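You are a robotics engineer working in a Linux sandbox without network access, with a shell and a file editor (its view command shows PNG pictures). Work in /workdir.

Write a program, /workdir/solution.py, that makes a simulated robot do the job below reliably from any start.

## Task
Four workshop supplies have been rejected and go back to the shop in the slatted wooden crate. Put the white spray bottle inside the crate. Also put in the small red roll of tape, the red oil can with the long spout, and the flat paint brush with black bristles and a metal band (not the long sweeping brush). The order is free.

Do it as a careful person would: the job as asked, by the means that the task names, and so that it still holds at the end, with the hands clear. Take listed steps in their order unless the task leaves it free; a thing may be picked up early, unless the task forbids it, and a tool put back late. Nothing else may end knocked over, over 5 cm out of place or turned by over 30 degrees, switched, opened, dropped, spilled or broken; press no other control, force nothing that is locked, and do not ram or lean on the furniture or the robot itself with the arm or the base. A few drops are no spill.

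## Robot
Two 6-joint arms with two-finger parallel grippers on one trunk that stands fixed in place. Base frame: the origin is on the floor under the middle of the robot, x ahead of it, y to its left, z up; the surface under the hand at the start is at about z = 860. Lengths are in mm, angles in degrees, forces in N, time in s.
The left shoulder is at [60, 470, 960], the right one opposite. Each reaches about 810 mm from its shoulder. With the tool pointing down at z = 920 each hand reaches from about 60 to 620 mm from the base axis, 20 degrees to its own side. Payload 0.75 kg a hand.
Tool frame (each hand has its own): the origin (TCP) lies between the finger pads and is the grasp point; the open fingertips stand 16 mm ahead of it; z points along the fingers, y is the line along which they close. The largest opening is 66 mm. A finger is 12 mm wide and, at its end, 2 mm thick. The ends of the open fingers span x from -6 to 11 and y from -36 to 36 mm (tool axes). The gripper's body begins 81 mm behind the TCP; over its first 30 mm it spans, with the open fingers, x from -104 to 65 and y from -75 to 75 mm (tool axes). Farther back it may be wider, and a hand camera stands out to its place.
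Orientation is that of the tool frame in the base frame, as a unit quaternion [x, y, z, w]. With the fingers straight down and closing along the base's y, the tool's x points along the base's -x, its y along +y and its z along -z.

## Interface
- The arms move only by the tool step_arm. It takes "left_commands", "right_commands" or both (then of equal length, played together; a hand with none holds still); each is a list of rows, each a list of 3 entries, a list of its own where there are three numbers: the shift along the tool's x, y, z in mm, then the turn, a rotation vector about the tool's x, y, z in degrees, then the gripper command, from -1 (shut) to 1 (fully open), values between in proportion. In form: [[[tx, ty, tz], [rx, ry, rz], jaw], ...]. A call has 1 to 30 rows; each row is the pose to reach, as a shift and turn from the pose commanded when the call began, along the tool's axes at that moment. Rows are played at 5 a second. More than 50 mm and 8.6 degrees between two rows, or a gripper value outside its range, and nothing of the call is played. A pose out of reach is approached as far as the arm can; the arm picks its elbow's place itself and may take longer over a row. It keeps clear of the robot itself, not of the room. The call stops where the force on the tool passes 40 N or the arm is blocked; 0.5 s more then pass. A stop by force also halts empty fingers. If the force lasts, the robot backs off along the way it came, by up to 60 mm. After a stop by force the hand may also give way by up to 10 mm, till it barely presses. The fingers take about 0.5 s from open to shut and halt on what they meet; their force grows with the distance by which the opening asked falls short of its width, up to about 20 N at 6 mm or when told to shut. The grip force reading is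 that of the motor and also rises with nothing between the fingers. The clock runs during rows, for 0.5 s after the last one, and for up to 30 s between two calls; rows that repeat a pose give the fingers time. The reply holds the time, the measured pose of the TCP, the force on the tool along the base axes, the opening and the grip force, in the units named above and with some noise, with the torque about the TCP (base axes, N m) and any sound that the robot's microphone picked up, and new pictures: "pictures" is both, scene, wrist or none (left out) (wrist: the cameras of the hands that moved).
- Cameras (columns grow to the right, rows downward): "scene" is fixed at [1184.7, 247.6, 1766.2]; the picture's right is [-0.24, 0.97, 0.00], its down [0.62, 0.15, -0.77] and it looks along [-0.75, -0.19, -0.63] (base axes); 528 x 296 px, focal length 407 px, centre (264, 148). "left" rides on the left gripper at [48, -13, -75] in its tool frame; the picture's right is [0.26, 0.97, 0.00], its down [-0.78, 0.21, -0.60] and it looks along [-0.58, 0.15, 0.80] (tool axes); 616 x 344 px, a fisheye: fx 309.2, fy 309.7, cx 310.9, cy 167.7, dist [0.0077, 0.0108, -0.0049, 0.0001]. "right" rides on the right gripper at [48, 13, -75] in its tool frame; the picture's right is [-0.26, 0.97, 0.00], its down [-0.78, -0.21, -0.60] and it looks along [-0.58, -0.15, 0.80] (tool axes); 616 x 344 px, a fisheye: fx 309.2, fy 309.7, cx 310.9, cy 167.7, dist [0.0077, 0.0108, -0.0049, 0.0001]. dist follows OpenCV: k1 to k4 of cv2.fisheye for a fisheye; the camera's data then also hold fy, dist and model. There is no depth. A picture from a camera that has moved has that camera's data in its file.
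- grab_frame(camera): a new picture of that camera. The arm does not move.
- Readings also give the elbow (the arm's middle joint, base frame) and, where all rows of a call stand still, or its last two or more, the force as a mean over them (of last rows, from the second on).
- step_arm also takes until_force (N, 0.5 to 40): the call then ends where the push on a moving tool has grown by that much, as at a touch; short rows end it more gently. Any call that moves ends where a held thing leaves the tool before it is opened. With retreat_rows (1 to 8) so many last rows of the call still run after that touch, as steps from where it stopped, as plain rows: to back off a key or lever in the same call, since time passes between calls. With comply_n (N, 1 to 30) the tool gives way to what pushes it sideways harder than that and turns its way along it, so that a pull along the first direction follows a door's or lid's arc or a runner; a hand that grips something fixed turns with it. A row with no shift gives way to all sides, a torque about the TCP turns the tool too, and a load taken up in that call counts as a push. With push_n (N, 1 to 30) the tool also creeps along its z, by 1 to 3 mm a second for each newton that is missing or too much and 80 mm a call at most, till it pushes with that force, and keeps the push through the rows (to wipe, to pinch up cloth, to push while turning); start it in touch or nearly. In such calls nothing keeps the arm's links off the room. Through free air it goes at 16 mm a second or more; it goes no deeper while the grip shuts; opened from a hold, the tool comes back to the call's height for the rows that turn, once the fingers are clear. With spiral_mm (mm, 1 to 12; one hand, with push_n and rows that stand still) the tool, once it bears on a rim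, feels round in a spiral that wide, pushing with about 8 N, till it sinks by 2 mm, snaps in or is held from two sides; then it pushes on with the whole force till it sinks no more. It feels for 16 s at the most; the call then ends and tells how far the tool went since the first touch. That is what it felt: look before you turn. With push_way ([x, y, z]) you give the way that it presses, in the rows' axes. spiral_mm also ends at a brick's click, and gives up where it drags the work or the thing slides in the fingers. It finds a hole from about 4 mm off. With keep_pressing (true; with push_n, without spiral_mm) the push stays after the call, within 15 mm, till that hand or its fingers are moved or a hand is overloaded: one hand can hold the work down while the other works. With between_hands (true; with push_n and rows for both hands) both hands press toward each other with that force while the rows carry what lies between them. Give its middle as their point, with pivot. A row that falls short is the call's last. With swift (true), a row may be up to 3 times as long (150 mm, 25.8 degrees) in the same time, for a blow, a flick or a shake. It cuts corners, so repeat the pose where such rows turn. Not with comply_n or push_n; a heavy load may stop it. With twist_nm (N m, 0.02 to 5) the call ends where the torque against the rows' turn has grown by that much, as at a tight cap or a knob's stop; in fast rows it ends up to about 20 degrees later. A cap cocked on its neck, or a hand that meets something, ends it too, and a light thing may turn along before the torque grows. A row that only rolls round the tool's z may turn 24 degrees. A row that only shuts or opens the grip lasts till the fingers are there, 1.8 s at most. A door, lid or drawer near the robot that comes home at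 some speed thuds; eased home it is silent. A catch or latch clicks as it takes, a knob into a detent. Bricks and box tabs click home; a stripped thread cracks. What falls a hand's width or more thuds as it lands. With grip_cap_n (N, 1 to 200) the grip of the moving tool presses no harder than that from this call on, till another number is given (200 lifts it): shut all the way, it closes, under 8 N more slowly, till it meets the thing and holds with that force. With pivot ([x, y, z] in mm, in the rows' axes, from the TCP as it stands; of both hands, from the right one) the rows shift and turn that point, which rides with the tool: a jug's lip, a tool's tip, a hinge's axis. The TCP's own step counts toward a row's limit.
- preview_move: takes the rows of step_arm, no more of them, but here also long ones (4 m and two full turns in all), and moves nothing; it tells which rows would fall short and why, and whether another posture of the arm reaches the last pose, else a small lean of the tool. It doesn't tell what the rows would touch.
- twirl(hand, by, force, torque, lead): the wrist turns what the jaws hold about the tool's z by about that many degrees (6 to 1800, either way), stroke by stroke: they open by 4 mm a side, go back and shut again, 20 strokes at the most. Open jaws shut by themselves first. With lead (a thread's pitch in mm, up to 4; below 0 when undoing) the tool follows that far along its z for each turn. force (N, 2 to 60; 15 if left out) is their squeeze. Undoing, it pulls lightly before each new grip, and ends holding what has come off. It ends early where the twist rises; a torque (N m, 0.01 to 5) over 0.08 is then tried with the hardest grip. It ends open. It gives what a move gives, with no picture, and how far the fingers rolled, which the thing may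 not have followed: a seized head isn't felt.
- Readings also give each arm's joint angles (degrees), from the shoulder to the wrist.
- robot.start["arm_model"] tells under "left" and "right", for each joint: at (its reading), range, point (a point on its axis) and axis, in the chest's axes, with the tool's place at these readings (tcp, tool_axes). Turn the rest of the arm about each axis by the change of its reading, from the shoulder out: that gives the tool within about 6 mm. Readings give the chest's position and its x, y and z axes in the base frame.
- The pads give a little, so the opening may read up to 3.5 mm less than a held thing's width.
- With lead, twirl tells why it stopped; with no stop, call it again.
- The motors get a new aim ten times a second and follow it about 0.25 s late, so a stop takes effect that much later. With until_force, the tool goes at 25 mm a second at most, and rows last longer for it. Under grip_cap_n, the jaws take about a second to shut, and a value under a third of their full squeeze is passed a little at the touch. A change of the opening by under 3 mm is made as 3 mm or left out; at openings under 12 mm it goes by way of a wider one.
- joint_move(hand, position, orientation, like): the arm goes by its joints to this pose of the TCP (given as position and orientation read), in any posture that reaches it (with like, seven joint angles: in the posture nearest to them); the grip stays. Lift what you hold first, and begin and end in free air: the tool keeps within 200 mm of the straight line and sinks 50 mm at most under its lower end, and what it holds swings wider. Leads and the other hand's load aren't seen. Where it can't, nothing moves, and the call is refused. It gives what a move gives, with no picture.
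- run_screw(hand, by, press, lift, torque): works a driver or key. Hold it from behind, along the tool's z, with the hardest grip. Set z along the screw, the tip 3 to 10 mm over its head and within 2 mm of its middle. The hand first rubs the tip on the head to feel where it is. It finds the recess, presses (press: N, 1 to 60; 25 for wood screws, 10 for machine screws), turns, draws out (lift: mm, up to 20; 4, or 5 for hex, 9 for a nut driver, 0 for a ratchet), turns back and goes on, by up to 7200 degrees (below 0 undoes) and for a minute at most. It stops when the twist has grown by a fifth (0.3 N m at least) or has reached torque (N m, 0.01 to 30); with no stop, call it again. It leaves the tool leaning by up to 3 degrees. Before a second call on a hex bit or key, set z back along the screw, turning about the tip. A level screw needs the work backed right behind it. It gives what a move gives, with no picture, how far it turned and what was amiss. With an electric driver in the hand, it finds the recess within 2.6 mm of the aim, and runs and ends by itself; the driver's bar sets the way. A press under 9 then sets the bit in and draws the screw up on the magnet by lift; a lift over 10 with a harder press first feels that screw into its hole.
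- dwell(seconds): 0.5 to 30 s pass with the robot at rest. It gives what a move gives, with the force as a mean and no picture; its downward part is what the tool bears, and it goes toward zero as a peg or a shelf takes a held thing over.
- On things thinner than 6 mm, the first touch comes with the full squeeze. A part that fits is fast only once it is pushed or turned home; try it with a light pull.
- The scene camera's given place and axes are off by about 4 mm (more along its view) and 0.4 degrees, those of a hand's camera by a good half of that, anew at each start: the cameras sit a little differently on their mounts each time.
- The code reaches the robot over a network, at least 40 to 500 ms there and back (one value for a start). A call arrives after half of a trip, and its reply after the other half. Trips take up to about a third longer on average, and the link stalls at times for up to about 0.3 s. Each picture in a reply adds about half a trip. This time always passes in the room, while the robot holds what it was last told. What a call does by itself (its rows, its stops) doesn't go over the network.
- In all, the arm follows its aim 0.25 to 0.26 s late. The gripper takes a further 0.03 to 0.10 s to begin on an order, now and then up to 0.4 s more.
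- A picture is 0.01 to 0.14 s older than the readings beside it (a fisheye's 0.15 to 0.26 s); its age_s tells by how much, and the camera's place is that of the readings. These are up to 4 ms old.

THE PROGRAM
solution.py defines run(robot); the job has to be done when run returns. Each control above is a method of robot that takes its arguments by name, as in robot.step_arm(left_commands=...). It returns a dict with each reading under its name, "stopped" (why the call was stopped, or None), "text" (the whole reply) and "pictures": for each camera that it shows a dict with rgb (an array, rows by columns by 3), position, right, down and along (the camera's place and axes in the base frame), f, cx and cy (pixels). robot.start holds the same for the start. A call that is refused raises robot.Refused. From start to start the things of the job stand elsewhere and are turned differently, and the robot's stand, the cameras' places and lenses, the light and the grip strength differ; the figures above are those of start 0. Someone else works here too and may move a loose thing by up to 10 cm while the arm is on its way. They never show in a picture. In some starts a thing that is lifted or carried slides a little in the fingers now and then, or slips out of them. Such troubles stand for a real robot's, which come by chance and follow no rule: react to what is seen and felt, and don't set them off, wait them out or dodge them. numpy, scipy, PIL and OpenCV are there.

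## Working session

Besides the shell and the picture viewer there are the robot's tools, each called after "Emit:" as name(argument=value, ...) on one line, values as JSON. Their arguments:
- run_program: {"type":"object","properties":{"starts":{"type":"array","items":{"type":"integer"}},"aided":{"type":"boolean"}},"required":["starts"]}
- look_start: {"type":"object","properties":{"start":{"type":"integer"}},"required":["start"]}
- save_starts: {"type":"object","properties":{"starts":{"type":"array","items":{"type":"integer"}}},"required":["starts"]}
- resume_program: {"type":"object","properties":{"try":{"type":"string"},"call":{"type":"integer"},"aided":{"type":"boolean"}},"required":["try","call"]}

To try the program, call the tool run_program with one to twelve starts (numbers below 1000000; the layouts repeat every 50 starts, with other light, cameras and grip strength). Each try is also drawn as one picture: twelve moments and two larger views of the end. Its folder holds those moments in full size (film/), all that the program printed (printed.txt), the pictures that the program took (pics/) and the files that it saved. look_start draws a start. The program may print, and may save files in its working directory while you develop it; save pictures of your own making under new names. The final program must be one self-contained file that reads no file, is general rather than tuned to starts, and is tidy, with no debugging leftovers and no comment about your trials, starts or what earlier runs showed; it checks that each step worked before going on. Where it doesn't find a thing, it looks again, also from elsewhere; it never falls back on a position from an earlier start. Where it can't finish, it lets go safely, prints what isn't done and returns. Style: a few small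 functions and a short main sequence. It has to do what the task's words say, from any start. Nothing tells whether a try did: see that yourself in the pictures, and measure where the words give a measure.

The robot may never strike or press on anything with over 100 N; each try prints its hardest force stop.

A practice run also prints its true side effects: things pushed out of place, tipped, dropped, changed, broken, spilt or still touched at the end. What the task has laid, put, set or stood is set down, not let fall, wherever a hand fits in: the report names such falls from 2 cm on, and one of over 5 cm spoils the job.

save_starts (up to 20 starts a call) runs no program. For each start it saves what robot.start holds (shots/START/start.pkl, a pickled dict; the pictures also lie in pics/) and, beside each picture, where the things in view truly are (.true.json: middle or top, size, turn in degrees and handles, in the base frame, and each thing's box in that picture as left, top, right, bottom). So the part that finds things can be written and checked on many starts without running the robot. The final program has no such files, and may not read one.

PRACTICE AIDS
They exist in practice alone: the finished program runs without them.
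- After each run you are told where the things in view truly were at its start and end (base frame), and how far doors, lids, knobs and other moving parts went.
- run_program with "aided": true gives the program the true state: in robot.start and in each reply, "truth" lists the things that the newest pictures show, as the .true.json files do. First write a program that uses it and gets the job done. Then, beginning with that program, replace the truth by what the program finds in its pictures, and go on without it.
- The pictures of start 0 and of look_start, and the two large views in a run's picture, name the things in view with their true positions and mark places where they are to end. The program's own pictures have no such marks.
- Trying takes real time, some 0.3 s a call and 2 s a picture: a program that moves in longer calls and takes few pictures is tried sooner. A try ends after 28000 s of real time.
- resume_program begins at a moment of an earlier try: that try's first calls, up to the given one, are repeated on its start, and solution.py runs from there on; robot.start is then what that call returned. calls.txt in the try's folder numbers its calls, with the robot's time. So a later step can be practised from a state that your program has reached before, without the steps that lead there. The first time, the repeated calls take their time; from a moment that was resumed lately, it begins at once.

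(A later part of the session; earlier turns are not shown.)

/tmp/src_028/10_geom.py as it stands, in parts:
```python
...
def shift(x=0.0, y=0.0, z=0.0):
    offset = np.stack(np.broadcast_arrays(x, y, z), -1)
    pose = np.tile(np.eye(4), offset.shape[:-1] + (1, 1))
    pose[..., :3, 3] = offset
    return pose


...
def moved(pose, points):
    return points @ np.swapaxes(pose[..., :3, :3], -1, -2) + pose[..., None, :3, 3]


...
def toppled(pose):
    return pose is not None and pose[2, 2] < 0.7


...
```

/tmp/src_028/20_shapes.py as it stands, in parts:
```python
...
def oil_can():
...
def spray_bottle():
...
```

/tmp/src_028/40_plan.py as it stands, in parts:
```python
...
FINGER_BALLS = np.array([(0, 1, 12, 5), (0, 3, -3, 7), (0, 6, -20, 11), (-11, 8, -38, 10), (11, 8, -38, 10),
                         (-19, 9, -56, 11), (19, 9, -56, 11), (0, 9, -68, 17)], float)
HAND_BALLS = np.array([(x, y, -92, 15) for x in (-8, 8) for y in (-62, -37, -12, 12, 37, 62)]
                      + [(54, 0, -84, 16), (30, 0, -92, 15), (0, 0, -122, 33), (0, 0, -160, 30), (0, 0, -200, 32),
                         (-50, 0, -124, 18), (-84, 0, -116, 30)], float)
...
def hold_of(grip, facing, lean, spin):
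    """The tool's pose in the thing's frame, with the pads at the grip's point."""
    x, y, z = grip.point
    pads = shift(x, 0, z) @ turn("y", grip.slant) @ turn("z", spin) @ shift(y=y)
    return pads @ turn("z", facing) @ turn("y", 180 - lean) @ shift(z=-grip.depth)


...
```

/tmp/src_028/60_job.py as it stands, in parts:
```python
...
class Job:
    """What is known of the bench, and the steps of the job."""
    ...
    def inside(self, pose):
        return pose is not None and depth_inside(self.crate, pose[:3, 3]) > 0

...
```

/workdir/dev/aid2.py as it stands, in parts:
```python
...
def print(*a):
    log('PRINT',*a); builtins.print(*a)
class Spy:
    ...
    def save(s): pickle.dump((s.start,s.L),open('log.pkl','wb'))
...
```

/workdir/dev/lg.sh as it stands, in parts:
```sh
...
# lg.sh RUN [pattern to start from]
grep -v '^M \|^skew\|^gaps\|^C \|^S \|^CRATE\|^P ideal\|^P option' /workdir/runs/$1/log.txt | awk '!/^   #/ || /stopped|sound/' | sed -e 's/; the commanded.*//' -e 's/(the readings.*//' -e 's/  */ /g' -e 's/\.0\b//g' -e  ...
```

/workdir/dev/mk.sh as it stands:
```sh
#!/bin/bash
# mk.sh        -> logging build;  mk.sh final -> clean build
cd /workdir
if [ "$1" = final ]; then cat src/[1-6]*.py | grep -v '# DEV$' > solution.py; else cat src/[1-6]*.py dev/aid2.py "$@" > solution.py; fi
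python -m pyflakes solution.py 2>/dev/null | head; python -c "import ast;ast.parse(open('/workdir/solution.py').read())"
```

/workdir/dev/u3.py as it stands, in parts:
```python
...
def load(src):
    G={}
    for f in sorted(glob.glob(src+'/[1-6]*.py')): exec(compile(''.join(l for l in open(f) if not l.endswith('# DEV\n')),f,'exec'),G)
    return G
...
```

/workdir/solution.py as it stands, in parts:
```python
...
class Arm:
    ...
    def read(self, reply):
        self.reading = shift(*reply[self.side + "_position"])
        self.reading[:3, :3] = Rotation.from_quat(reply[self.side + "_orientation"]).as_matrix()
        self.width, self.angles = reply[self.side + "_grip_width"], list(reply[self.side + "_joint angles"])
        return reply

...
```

View /tmp/a.png

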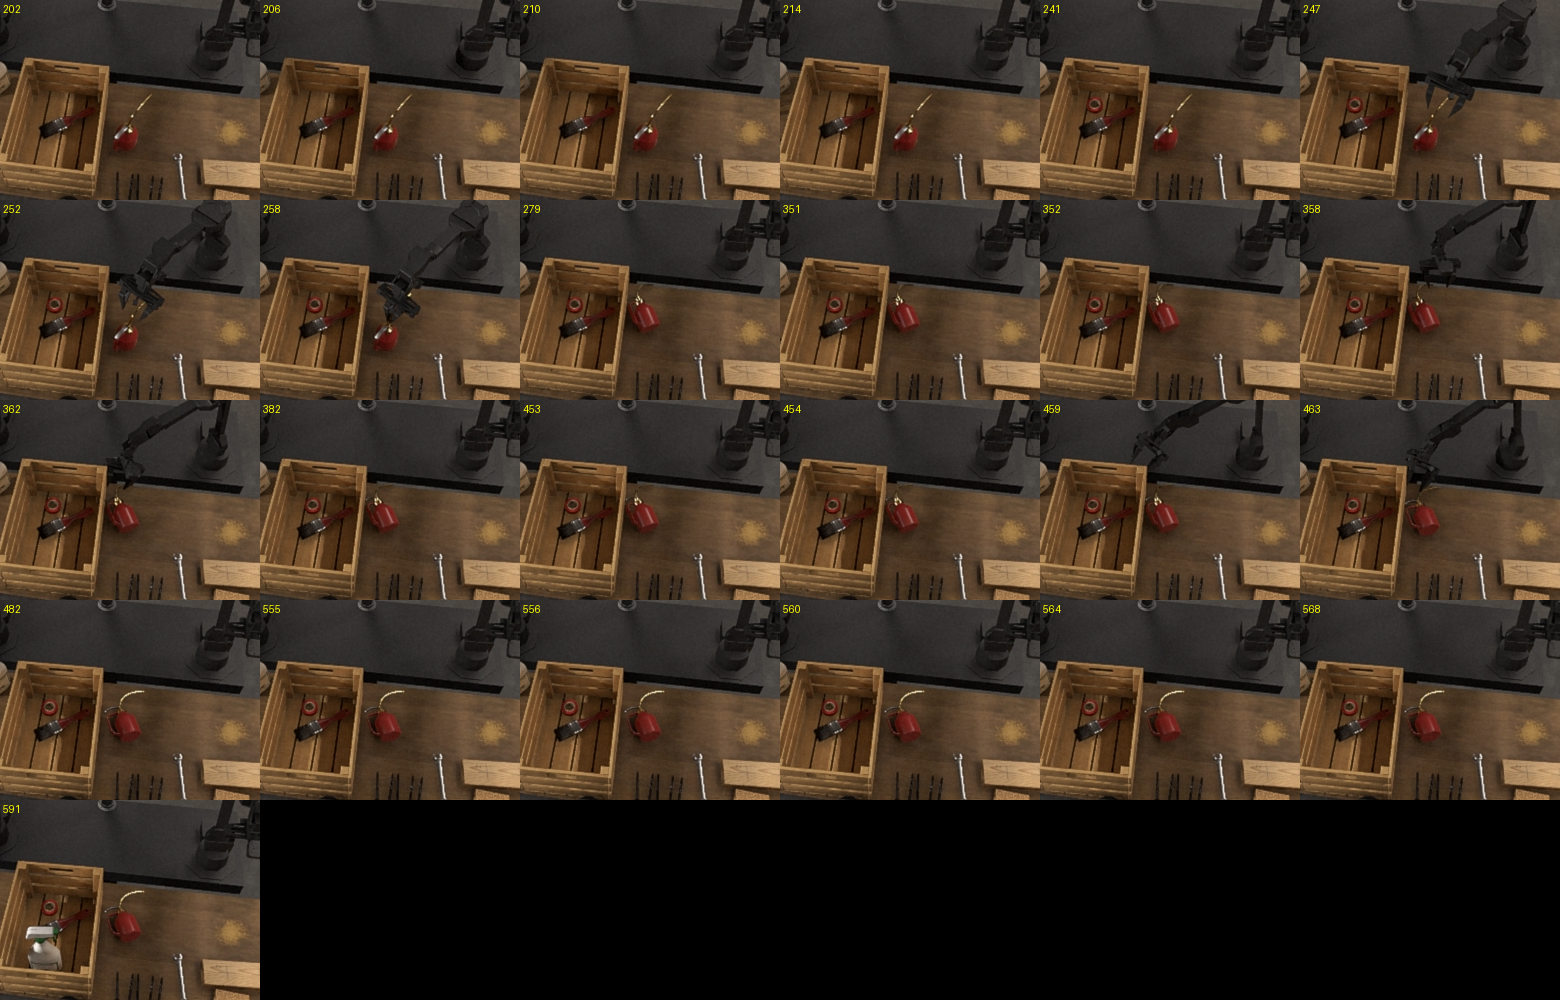

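```bash
cd /workdir && awk '$2>515 && $2<580' runs/030_start225/calls.txt | tr '\n' ';'; echo; awk '$2>880 && $2<1000' runs/030_start225/calls.txt | tr '\n' ';'; ls dev; cat > dev/res.py <<'E'
_survey=Job.survey
def survey(self):
    first=not self.surveyed; _survey(self)
    if first:
        for t in self.things: t.packed=self.inside(t.pose) and not toppled(t.pose)
Job.survey=survey
E
python - <<'E'
from PIL import Image,ImageDraw
import json
d='runs/030_start225/pics/'
import glob,os
F=[f for f in sorted(glob.glob(d+'*left.png')) if int(os.path.basename(f)[:3]) in (357,361,458,462)]
W=Image.new('RGB',(1232,688))
for k,f in enumerate(F):
    W.paste(Image.open(f).convert('RGB'),(k%2*616,k//2*344)); j=json.load(open(f[:-3]+'json')); print(f,j['position'],j['along'])
W.save('/tmp/a.png')
E
```

```text
213 515.9 s step_arm;214 517.4 s dwell;215 517.6 s grab_frame;216 518.1 s grab_frame;217 521.0 s step_arm;218 522.0 s joint_move;219 523.5 s dwell;220 523.8 s grab_frame;221 524.2 s grab_frame;222 526.5 s step_arm;223 527.5 s joint_move;224 528.7 s step_arm;225 529.7 s joint_move;226 531.3 s step_arm;227 531.5 s grab_frame;228 539.0 s step_arm;229 541.4 s step_arm;230 543.0 s step_arm;231 544.8 s step_arm;232 547.2 s step_arm;233 548.7 s dwell;234 549.0 s grab_frame;235 554.9 s step_arm;236 559.0 s step_arm;237 561.6 s step_arm;238 563.2 s dwell;239 563.5 s grab_frame;240 566.6 s step_arm;241 568.1 s dwell;242 568.4 s grab_frame;243 571.3 s step_arm;244 572.8 s dwell;245 573.0 s grab_frame;246 576.9 s step_arm;247 577.2 s grab_frame;
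399 880.7 s dwell;400 881.0 s grab_frame;401 883.4 s step_arm;402 884.9 s dwell;403 885.2 s grab_frame;404 890.1 s step_arm;405 891.6 s dwell;406 891.9 s grab_frame;407 894.8 s step_arm;408 896.3 s dwell;409 896.6 s grab_frame;410 899.9 s step_arm;411 901.4 s dwell;412 901.7 s grab_frame;413 904.4 s step_arm;414 915.0 s grab_frame;415 915.5 s grab_frame;416 950.4 s step_arm;417 954.6 s step_arm;418 956.1 s dwell;419 956.4 s grab_frame;420 956.8 s grab_frame;421 959.4 s step_arm;422 960.9 s dwell;423 961.2 s grab_frame;424 961.6 s grab_frame;425 964.0 s step_arm;426 965.4 s step_arm;427 967.0 s step_arm;428 969.4 s step_arm;429 971.6 s step_arm;430 979.0 s step_arm;431 982.8 s step_arm;432 984.0 s step_arm;433 985.5 s dwell;434 985.7 s grab_frame;435 989.9 s step_arm;436 991.4 s dwell;437 991.7 s grab_frame;438 996.6 s step_arm;aid.py
aid2.py
an1.py
an2.py
ba.py
ba2.py
ba3.py
ba4.py
ba5.py
ba6.py
ba7.py
base0.py
cmp2.py
cs.py
cs2.py
drop.py
ds.py
ds2.py
ds3.py
ds4.py
e1.py
e2.py
e3.py
e4.py
e5.py
e6.py
ends.py
f1.py
f2.py
f3.py
f4.py
f5.py
f6.py
fm.py
fr.py
fr2.py
g1.py
kin0.py
l1.py
l2.py
l3.py
l4.py
l5.py
l6.py
lg.sh
lib0.py
mk.sh
n1.py
n2.py
n3.py
n4.py
new35.py
nm.py
o1.py
o2.py
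o3.py
plan1.py
plan10.py
plan11.py
plan2.py
plan3.py
plan4.py
plan5.py
plan6.py
plan7.py
plan8.py
plan9.py
reg.py
reg2.py
rep.sh
replay.py
rp2.py
same.py
sh.py
skip.py
sl.py
stops.py
t1.py
t2.py
t3.py
tour.py
tour2.py
tour3.py
u1.py
u2.py
u3.py
u4.py
vis0.py
vis1.py
vis2.py
vis3.py
vis4.py
vis5.py
zfree.py
runs/030_start225/pics/357_left.png [225.0, 139.5, 990.6] [0.8133, 0.318, -0.4872]
runs/030_start225/pics/361_left.png [236.5, 79.2, 996.9] [0.8278, 0.114, -0.5493]
runs/030_start225/pics/458_left.png [215.1, 83.3, 1011.9] [0.1508, -0.7959, -0.5864]
runs/030_start225/pics/462_left.png [256.9, 136.8, 975.5] [0.3286, -0.6886, -0.6465]
```

View /tmp/a.png

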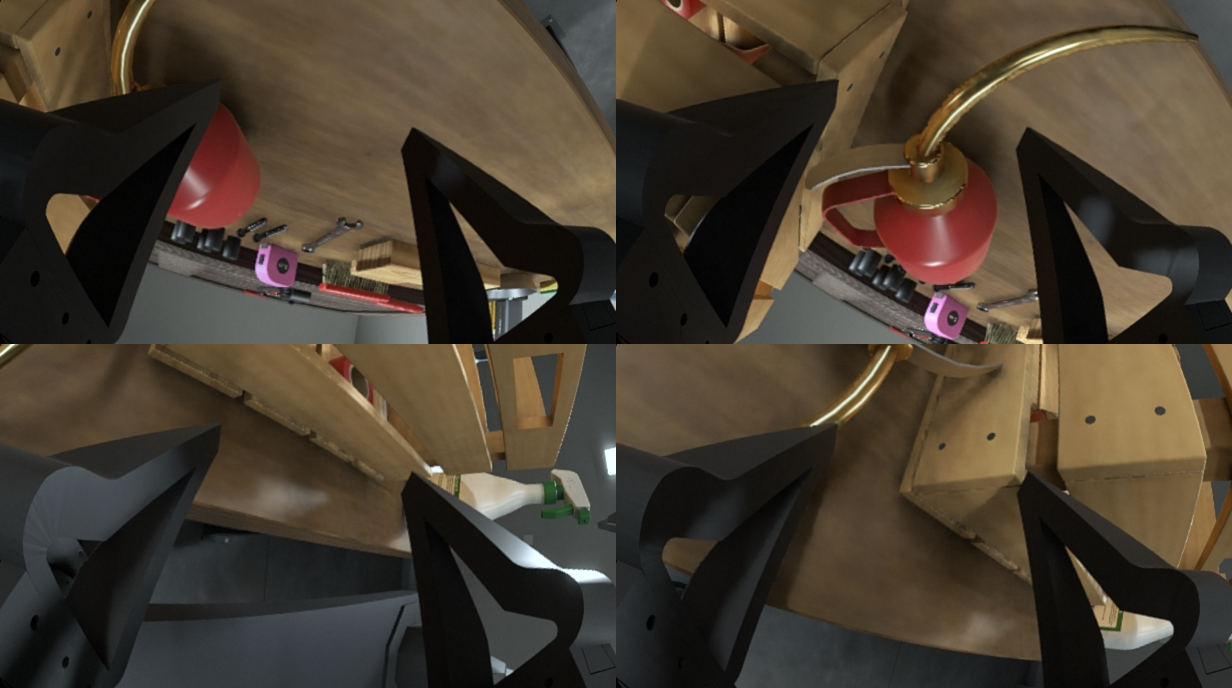

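```bash
cd /workdir && dev/mk.sh dev/res.py && tail -8 solution.py && python - <<'E'
from PIL import Image
print(open('/workdir/dev/skip.py').read())
E
```

```text
        import traceback; log(traceback.format_exc()); print('crash',e)
    finally: log('cpu %.0f'%time.process_time()); robot.save()
_survey=Job.survey
def survey(self):
    first=not self.surveyed; _survey(self)
    if first:
        for t in self.things: t.packed=self.inside(t.pose) and not toppled(t.pose)
Job.survey=survey


real_init=Job.__init__
def init(self,robot):
    real_init(self,robot)
    for t in self.things[:2]: t.tries=PATIENCE
Job.__init__=init
```

Emit:
resume_program(try="030_start225", call=247, aided=true)

```text
start 225: the program ran to its end; ended at 1450 s after 407 calls; force stops 2, the hardest at 40 N; side effects: none; picture: runs/031_start225/film.png
truly, at the start (base frame, mm): spray bottle middle [327.0, -374.0, 995.0], turned -37.0 degrees; wooden crate middle [520.0, -90.0, 965.0], turned -180.0 degrees; insulating tape middle [469.0, -425.0, 869.0], turned -73.0 degrees; oil can middle [476.0, 161.0, 953.0], turned -35.0 degrees; paint brush middle [350.0, 310.0, 868.0], turned 172.0 degrees; spray bottle trigger middle [298.0, -352.0, 1085.0], turned to -0.0 degrees (shut 0.0, open 20.0); hex bolt middle [532.0, -488.0, 888.0], turned -163.0 degrees; hex bolt middle [552.0, -423.0, 866.0], turned -109.0 degrees; hex bolt middle [553.0, -371.0, 866.0], turned 83.0 degrees; pine test block middle [585.0, 550.0, 879.0], turned -177.0 degrees; safety goggles middle [370.0, 790.0, 897.0], turned -80.0 degrees; hex nut middle [588.0, -482.0, 864.0], turned 180.0 degrees; hex nut middle [601.0, -394.0, 864.0], turned -134.0 degrees; hex nut middle [618.0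, -419.0, 864.0], turned -157.0 degrees; 9/16 inch spanner middle [615.0, 345.0, 864.0], turned -172.0 degrees; flat washer middle [636.0, -472.0, 861.0], turned -169.0 degrees
truly, at the end (base frame, mm): spray bottle middle [660.0, -142.0, 1007.0], turned -91.0 degrees; wooden crate middle [558.0, -122.0, 965.0], turned 179.0 degrees; insulating tape middle [429.0, -162.0, 881.0], turned 63.0 degrees; oil can middle [399.0, 130.0, 893.0], turned -43.0 degrees; paint brush middle [491.0, -104.0, 880.0], turned -56.0 degrees; hex bolt middle [532.0, -488.0, 888.0], turned -163.0 degrees; hex bolt middle [552.0, -423.0, 866.0], turned -109.0 degrees; pine test block middle [585.0, 550.0, 879.0], turned -177.0 degrees; hex bolt middle [553.0, -371.0, 866.0], turned 83.0 degrees; safety goggles middle [370.0, 790.0, 897.0], turned -80.0 degrees; hex nut middle [588.0, -482.0, 864.0], turned 180.0 degrees
truly, parts that move: spray bottle trigger turns from 0 (shut) to 20 (open) degrees: -0 at the start, -0 to -0 on the way, -0 at the end; hanger wheel turns from 0 (shut) to 360 (open) degrees: 0 at the start, 0 to 34.7 on the way, 34.7 at the end
Setback: the crate has been moved
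Setback: stopped in row 3 (left hand): the force on the tool passed its limit at 40 N (the readings are from after the stop); the commanded pose is now the measured one
Setback: stopped in row 3 (left hand): the force on the tool passed its limit at 40 N (the readings are from after the stop); the commanded pose is now the measured one
The paint brush is in the crate.
The roll of tape is in the crate.
The oil can is NOT known to be in the crate.
The spray bottle is in the crate.
```

```bash
cd /workdir && cp /tmp/solution_028.py solution.py && awk '/^P ideal oil/{p=1} p' runs/031_start225/log.txt | grep -v 'dwell\|grab_frame\|^S \|^CRATE\|^skew\|locate \(paint\|roll\|spray\)' | awk '/^P |^F |^T |PRINT|^gaps|^M |^C /{print; n=0; next} /^   #/{n++; if(n<5)print}' | sed -e 's/(the readings.*//' -e 's/  */ /g' -e 's/\.0\b//g' -e 's/oil can/C/' | cut -c1-170 | head -90; grep -m8 '^T \|^F locate oil' runs/031_start225/log.txt | cut -c1-200
```

```text
P ideal C 2 cost 3.27 gaps [ 3. 16. 12. 0.] strain 4 [ 0.6 36.5 0. -0.2 0.8 -0.2 0. 0. ] spot [494.1 -15.7] 151
P option C 4 cost 8.10 gaps [66. -7. 39. 87. 78. -4. 28. 8. 62. 93. 90. 10. inf] strain 1 [ 0.5 -67.3 110. -1. 0.9 -0.4 0. 0. ] spot [303.9 298.6] -78
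P option C 3 cost 8.69 gaps [21. -7. 36. 22. 14. -4. 25. 9. 57. 67. 43. 9. inf] strain 1 [ 0.5 67.3 110. -1. 0.5 -0.5 0. 0. ] spot [307.5 230.3] -85
P plan C 4 cost 8.10 gaps [66. -7. 39. 87. 78. -4. 28. 8. 62. 93. 90. 10. inf] strain 1 [ 0.5 -67.3 110. -1. 0.9 -0.4 0. 0. ] spot [303.9 298.6] -78
gaps [-4, -4, -4] [1.49, 1.49, 1.49]
 #73 step_arm left 20 t 737.2 p [291.4 187.2 954.4] f [ 2.4 -2.3 7.1] w 65.9 0 
 #74 step_arm left 2 t 738.4 p [286.4 162.1 951. ] f [-5. 12.4 -1.1] w 65.9 0 
F watch C [461.5 156.2 899. ] -59 LYING z[-85. -52. 0.] x[ 52. -85. 0.] d [-0.3 2.6] seen 2 rel 1.00 0.73/40 0.81/97
 #78 step_arm left 6 t 743.6 p [306.7 89.6 943.7] f [-11.8 15.2 2.4] w 65.1 0.1 
T wooden crate [522, -93, 965] -180 0 [860, 1070]
T insulating tape [395, -137, 881] 64 0 [872, 891]
T paint brush [454, -77, 880] -55 0 [872, 889]
F watch C [463.3 156. 899. ] -57 LYING z[-84. -55. 0.] x[ 55. -84. 0.] d [-13.2 -4. ] seen 1 rel 0.82 0.44/72 0.81/96
 #82 step_arm left 7 t 749.1 p [346. 77. 924.2] f [-24.5 14.2 6.9] w 40.2 0.3 
T wooden crate [541, -104, 965] 179 0 [860, 1070]
T insulating tape [412, -145, 881] 63 0 [872, 891]
T C [370, 129, 895] -56 83 [806, 984]
T paint brush [473, -87, 880] -56 0 [872, 889]
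 #83 step_arm left 4 t 750.7 p [355.9 75.7 907.3] f [-23. 10.5 8.6] w 40.2 0.4 
T wooden crate [549, -108, 965] 178 0 [860, 1070]
T insulating tape [420, -147, 881] 62 0 [872, 891]
T paint brush [482, -90, 880] -57 0 [872, 889]
M at [ -8.5 -10. 4.8]
 #84 step_arm left 3 t 752.5 p [357.8 77. 905. ] f [-17.7 5.1 10.1] w 8.2 32.9 
T C [379, 124, 895] -49 84 [807, 983]
C [ 31.6 -19.4 -2.4] [0.67, 0.16]
 #86 step_arm left 3 t 754.8 p [358.3 77. 905. ] f [-18.4 5.5 8.8] w 40.2 0.1 
 #87 step_arm left 7 t 757 p [337.3 96.4 947.9] f [ 8.9 -13.4 -2.2] w 40.2 0 
gaps [-9, -9, -9] [2.51, 2.51, 2.51]
 #88 step_arm left 20 t 763.4 p [ 352.4 347.5 1147.9] f [-0.5 -1.4 -9.2] w 40.2 0.1 
 #89 step_arm left 6 t 765.4 p [ 305.4 470.3 1201.3] f [ 0.8 -0.9 -9.4] w 40.2 0.1 
 #90 step_arm left 15 t 769.2 p [ 440.7 559.6 1200. ] f [-20.3 -5.8 -20.8] w 65.9 0.1 
 #93 step_arm left 19 t 775.7 p [ 278.4 162.7 1241.8] f [ 10.2 -14.5 20. ] w 65.9 0 
F locate C [466.7 155.7 899. ] -51 LYING z[-77. -63. 0.] x[ 63. -77. 0.] d [-22.8 -14. ] seen 4 0.80/86 0.71/89 0.84/87 0.80/94
PRINT Setback: the crate has been moved
 #101 step_arm left 4 t 792.7 p [ 303. 444.3 1200.9] f [9. 1.2 5.3] w 65.9 0.1 
 #104 step_arm left 10 t 797.4 p [ 262.9 615.8 1199.5] f [-2.9 -3.7 -1. ] w 65.9 0.1 
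 #107 step_arm left 10 t 802.1 p [ 229.9 562.3 1276.7] f [ 3.9 2.9 14.9] w 65.9 0.1 
 #110 step_arm left 10 t 806.8 p [ 445. 563.8 1199.9] f [-18.9 -5.4 -20.5] w 65.9 0.1 
F locate C [468. 156.9 899. ] -47 LYING z[-73. -68. 0.] x[ 34. -36. 87.] d [1.3 1.2] seen 11 0.85/91 0.84/88 0.86/86 0.83/87 0.73/95 0.70/96
P ideal C 2 cost 6.07 gaps [-5. 10. 7. 0.] strain 4 [ 0.3 42.6 0. -0.2 0.8 -0.2 0. 0. ] spot [519.3 -28.8] 148
P option C 3 cost 5.71 gaps [86. -9. 57. 86. 84. 20. 50. 8. 27. 61. 90. 17. inf] strain 0 [ 0.2 65.1 70.8 -1. 0.4 0.1 0. 0. ] spot [308.3 223.3] 19
P option C 4 cost 5.83 gaps [93. -9. 46. 92. 92. 19. 38. 11. 34. 71. 93. 21. inf] strain 0 [ 0.9 -65.1 68.4 -1. 0.5 0.1 0. 0. ] spot [314.2 237.6] 10
P plan C 3 cost 5.71 gaps [86. -9. 57. 86. 84. 20. 50. 8. 27. 61. 90. 17. inf] strain 0 [ 0.2 65.1 70.8 -1. 0.4 0.1 0. 0. ] spot [308.3 223.3] 19
gaps [20, 20, 20] [0.13, 0.13, 0.13]
 #171 step_arm left 20 t 947.2 p [ 325.1 147.6 1129.3] f [ 1.4 -1.6 7.6] w 65.9 0 
 #172 step_arm left 16 t 951.2 p [254.4 14.5 980.5] f [-2.1 -3.6 6.1] w 65.9 0.1 
F watch C [471.7 152.4 899. ] -44 LYING z[-69. -72. 0.] x[ 36. -35. 87.] d [ 3.6 -4.5] seen 1 rel 0.96 - 0.89/88
 #176 step_arm left 6 t 956.2 p [305. 64.7 918.6] f [-1.6 -4.4 5.6] w 65.9 0.1 
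T C [383, 134, 890] -56 91 [825, 955]
F watch C [479. 157.5 899. ] -47 LYING z[-73. -69. 0.] x[ 34. -36. 87.] d [11. 0.6] seen 1 rel 0.82 -0.20/4 0.94/89
 #180 step_arm left 5 t 960.9 p [331.4 61. 899.5] f [-19.1 20.1 10.9] w 38.6 0.1 
T C [395, 135, 891] -56 95 [829, 952]
 #181 step_arm left 3 t 962.5 p [336.6 54.2 894.9] f [-1.6 -0.6 0. ] w 38.6 0 stopped in row 3 (left hand): the force on the tool passed its limit at 40 N 
T wooden crate [556, -116, 965] 178 0 [860, 1070]
T insulating tape [427, -155, 881] 62 0 [872, 891]
T paint brush [489, -98, 880] -57 0 [872, 889]
 #182 step_arm left 3 t 963.9 p [336.5 54.4 894.8] f [-1.8 0. -0.2] w 39 0.1 
 #183 step_arm left 7 t 966.1 p [293.1 63.8 929.6] f [ 4.3 -15.5 -6.7] w 39.8 0 
T C [399, 137, 893] -53 91 [838, 947]
 #184 step_arm left 3 t 967.7 p [292.6 64.2 929.8] f [ 2.7 -11.3 -5. ] w 65.5 0.1 
gaps [37, 37, 37] [0.03, 0.03, 0.03]
 #187 step_arm left 20 t 977.2 p [ 324.5 162.8 1128.6] f [ 0.6 -0.5 -9.2] w 65.5 0 
 #188 step_arm left 19 t 981.8 p [ 306.1 473.9 1200.9] f [ 0.7 -0.8 -10. ] w 65.5 0 
 #189 step_arm left 11 t 984.8 p [ 262.8 618.5 1199.3] f [-3.9 -4.4 -2.2] w 65.5 0.1 
 #192 step_arm left 10 t 989.5 p [ 445.9 564.8 1201.4] f [-20.2 -4.5 -21.1] w 65.5 0.1 
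F locate C [488. 167.1 899. ] -51 LYING z[-77. -64. 0.] x[ 64. -77. 0.] d [20. 10.1] seen 4 0.87/100 0.91/85 0.87/89 0.81/93 -
PRINT Setback: stopped in row 3 (left hand): the force on the tool passed its limit at 40 N 
 #201 step_arm left 2 t 1009.9 p [ 304.7 482.8 1201.1] f [12.3 -0.8 12.2] w 65.5 0.1 
 #204 step_arm left 8 t 1014.2 p [ 247.9 640.3 1196.2] f [-0.4 -2.2 4. ] w 65.5 0.1 
 #207 step_arm left 14 t 1019.6 p [ 233.2 562.1 1279.1] f [ 4.2 3.7 14.5] w 65.5 0 
 #210 step_arm left 11 t 1024.5 p [ 449. 529.1 1201.6] f [-21.4 -2.5 -21.3] w 65.5 0.1 
F locate C [488.8 165. 899. ] -53 LYING z[-79. -61. 0.] x[ 61. -79. 0.] d [ 0.8 -2.1] seen 12 0.85/101 0.92/90 0.89/89 0.97/81 0.85/87 0.94/74
P ideal C 2 cost 7.17 gaps [-8. 6. 12. 0.] strain 4 [ 0.5 44.9 0. -0.2 0.8 -0.2 0. 0. ] spot [523.6 -34.7] 149
P option C 3 cost 2.16 gaps [18. 5. 31. 17. 10. 16. 21. 29. 84. 73. 47. 40. inf] strain 1 [ 0.3 65. 110. -1. 1. -0.4 0. 0. ] spot [329.1 321.2] -72
P option C 4 cost 2.17 gaps [21. 2. 39. 71. 14. 19. 30. 17. 34. 83. 78. 25. inf] strain 1 [ 0.4 -90. 110. -0.9 0.9 0.1 0. 0. ] spot [343.6 302.1] 17
P plan C 3 cost 2.16 gaps [18. 5. 31. 17. 10. 16. 21. 29. 84. 73. 47. 40. inf] strain 1 [ 0.3 65. 110. -1. 1. -0.4 0. 0. ] spot [329.1 321.2] -72
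gaps [16, 16, 16] [0.2, 0.2, 0.2]
 #271 step_arm left 20 t 1164.8 p [ 368.9 216. 1082.4] f [ 2.1 -0.3 8.5] w 65.5 0 
 #272 step_arm left 12 t 1168 p [331.3 166.2 970.7] f [ 1.6 -2.6 6.5] w 65.5 0.2 
F watch C [487.9 164.2 899. ] -52 LYING z[-79. -61. 0.] x[ 61. -79. 0.] d [-0.9 -0.8] seen 2 rel 0.99 0.79/55 0.91/101
 #276 step_arm left 6 t 1173.2 p [337.7 87.9 945.2] f [-6.8 13. -1.7] w 65.5 0.1 
F watch C [487.6 164.8 899. ] -53 LYING z[-79. -61. 0.] x[ 61. -79. 0.] d [-3.3 4.2] seen 1 rel 0.81 0.31/4 0.91/100
 #280 step_arm left 6 t 1178.3 p [361.3 67. 919.8] f [-13. 18.2 3.1] w 39.8 0 
T C [398, 134, 892] -49 93 [835, 949]
 #281 step_arm left 3 t 1180 p [362.3 58.5 916.8] f [-4.9 6.8 0. ] w 39 0 stopped in row 3 (left hand): the force on the tool passed its limit at 40 N 
T wooden crate [558, -122, 965] 179 0 [860, 1070]
T insulating tape [429, -162, 881] 63 0 [872, 891]
T C [397, 129, 891] -44 95 [831, 952]
T paint brush [491, -104, 880] -56 0 [872, 889]
T spray bottle [327.0, -374.0, 995.0] -37.0 0 [860.0, 1130.0]
T wooden crate [520.0, -90.0, 965.0] -180.0 0 [860.0, 1070.0]
T insulating tape [393.0, -134.0, 881.0] 64.0 0 [872.0, 891.0]
T oil can [368.0, 133.0, 898.0] -55.0 80 [797.0, 999.0]
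T paint brush [452.0, -74.0, 880.0] -55.0 0 [872.0, 889.0]
F locate oil can [461.8 153.6 899. ] -57 LYING z[-84. -54.   0.] x[ 54. -84.   0.]  seen 10  0.85/85 0.83/87 0.73/95 0.81/83 0.73/83 0.70/86
T wooden crate [522.0, -93.0, 965.0] -180.0 0 [860.0, 1070.0]
T insulating tape [395.0, -137.0, 881.0] 64.0 0 [872.0, 891.0]
```

```bash
cd /workdir && export OMP_NUM_THREADS=1 && cat > dev/selfgap.py <<'E'
import glob
for f in sorted(glob.glob('src/[1-6]*.py')): exec(compile(open(f).read(),f,'exec'))
np.set_printoptions(precision=0,suppress=True,linewidth=200)
def own(t,g,facing,lean,spin,skip):
    H=hold_of(g,facing,lean,spin); out=[]
    P=t.solid[np.linalg.norm(t.solid-g.point,axis=1)>skip]
    for back,op in ((0,g.opening),(15,g.opening),(30,g.opening),(50,66)):
        f=FINGER_BALLS+(0,op/2,0,0); B=np.r_[f,f*(1,-1,1,1),HAND_BALLS]
        out.append((cKDTree(P).query(moved(H@shift(z=-back),B[:,:3]))[0]-B[:,3]).min())
    return min(out)
t=oil_can(); g=t.side_grips[0]
leans=np.arange(45,140,10)
for facing,sg in ((180,1),(0,-1)):
    print('can facing',facing,'lean',leans)
    for spin in (0,30,60,90,110,120,130,140,150,180): print('%4d'%spin,np.array([own(t,g,facing,sg*l,spin,8) for l in leans]))
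t=spray_bottle(); g=t.side_grips[0]
for facing in (90,):
    print('bottle',leans)
    for spin in (-45,-30,-15,0,15,30,45): print('%4d'%spin,np.array([own(t,g,facing,l,spin,22) for l in leans]))
E
python dev/selfgap.py; grep -h '^P plan' runs/0[12]*/log.txt | awk '{for(i=1;i<=NF;i++) if($i=="cost") print $(i+1)}' | sort -n | awk '{a[NR]=$1} END{print NR, a[int(NR*.5)], a[int(NR*.9)], a[int(NR*.97)], a[NR]}'; for f in runs/0{19,2}*/log.txt; do awk -v f=$f '/^P plan/{for(i=1;i<=NF;i++) if($i=="cost") c=$(i+1); if(c>3) print substr(f,6,13), substr($0,8,110)}' $f; done | sed 's/  */ /g' | head -30
```

```text
can facing 180 lean [ 45  55  65  75  85  95 105 115 125 135]
   0 [ 12.  12.  12.  13.  13.  13.  13.   2. -10.  -7.]
  30 [11. 11. 12. 12. 12. 13.  8. -1. -9. -7.]
  60 [10. 11. 11. 12. 12. 13. 10.  4. -4. -8.]
  90 [10. 11. 12. 12. 12. 13. 12.  9. -2. -9.]
 110 [  3.  10.  12.  12.  13.  13.  12.   2. -12. -11.]
 120 [ -3.   6.  12.  12.  12.  13.   8.  -5. -13.  -9.]
 130 [ -9.   1.  11.  12.  12.  13.   3.  -8. -12. -14.]
 140 [ -9.  -2.   8.  11.  12.  13.  -1. -13. -10. -12.]
 150 [-11.  -8.   7.  12.  12.   9.  -6.  -8. -12. -11.]
 180 [-25. -19.   0.   1.  -5.   3. -12. -11. -14. -19.]
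can facing 0 lean [ 45  55  65  75  85  95 105 115 125 135]
   0 [ 12.  12.  12.  13.  13.  13.  13.  12.   1. -14.]
  30 [ 11.  11.  12.  12.  12.  13.   8.  -1.  -9. -16.]
  60 [ 10.  11.  11.  12.  12.  13.  10.   4.  -4. -10.]
  90 [ 10.  11.  12.  12.  12.  13.  12.  10.   0. -12.]
 110 [  3.  10.  12.  12.  13.  13.  12.   3. -10. -19.]
 120 [ -3.   6.  12.  12.  12.  13.  12.  -4. -18. -22.]
 130 [ -9.   1.  11.  12.  12.  13.   6. -13. -26. -25.]
 140 [ -9.  -2.   8.  11.  12.  13.  -2. -19. -25. -26.]
 150 [-11.  -8.   7.  12.  12.  12.  -8. -27. -17. -23.]
 180 [-25. -19. -10. -13.  -3.   4. -20. -16. -14. -19.]
bottle [ 45  55  65  75  85  95 105 115 125 135]
 -45 [-10.  -8.  -7.  -3.  -3.   2.   9.   3.  -7. -11.]
 -30 [-10.  -8.  -6.  -3.   1.   6.  11.   6.  -8. -12.]
 -15 [-6. -4. -1.  2.  6.  9. 12. 11. -2. -7.]
   0 [ -2.   4.   7.  10.  12.  13.  12.  10.  -5. -12.]
  15 [-6. -2.  5. 12. 13. 13. 12. 11. -2. -7.]
  30 [ -5.  -3.   3.   9.  13.  13.  12.   6.  -8. -12.]
  45 [ -6.  -1.   6.   9.  14.  14.  13.   3.  -7. -11.]
356 0.95 2.08 25.68 192.61
023_start109/ paint brush 0 cost 13.28 gaps [ 26. -13. 27. 29. -10. 30. 7. inf] strain 0 [ 1.8 25.8 0. -0.7 -0.2 0.
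023_start109/ paint brush 0 cost 18.84 gaps [ 26. -20. 28. 30. -11. 31. 6. inf] strain 0 [ 1.7 25.1 0. -0.6 -0.2 0.
023_start109/ paint brush 0 cost 14.72 gaps [ 21. -15. 40. -12. 28. 38.] strain 0 [ 1.3 19.4 0. -0.1 -0. 0.5 13.4 -1.
023_start109/ paint brush 0 cost 25.68 gaps [ 48. -22. 47. 57. -19. 58. 9. inf] strain 0 [ 1.4 19.7 0. -1. -0.3 0.
023_start109/ paint brush 0 cost 39.34 gaps [ 15. -26. 32. -26. 28. inf] strain 0 [ 1.8 22.5 0. -0.2 0. 0.5 5.6 -3.
024_start117/ oil can 2 cost 3.89 gaps [ 1. 81. 15. 95. 13. 0.] strain 4 [ 0.9 38.2 0. -0.1 0.8 -0.2 0. 0. ] spot [49
025_start217/ oil can 2 cost 3.60 gaps [-0. 80. 8. 95. 12. 22.] strain 4 [ 0.5 39.6 0. -0.3 0.9 -0.1 0. 0. ] spot [47
```

```bash
cd /workdir && ls && ls src && cmp solution.py /tmp/solution_028.py && echo same && wc -l solution.py && diff -r src /tmp/src_028 && echo srcsame
```

```text
dev
pics
runs
shots
solution.py
src
start0
view
10_geom.py
20_shapes.py
30_camera.py
35_find.py
40_plan.py
50_arm.py
60_job.py
same
1212 solution.py
srcsame
```

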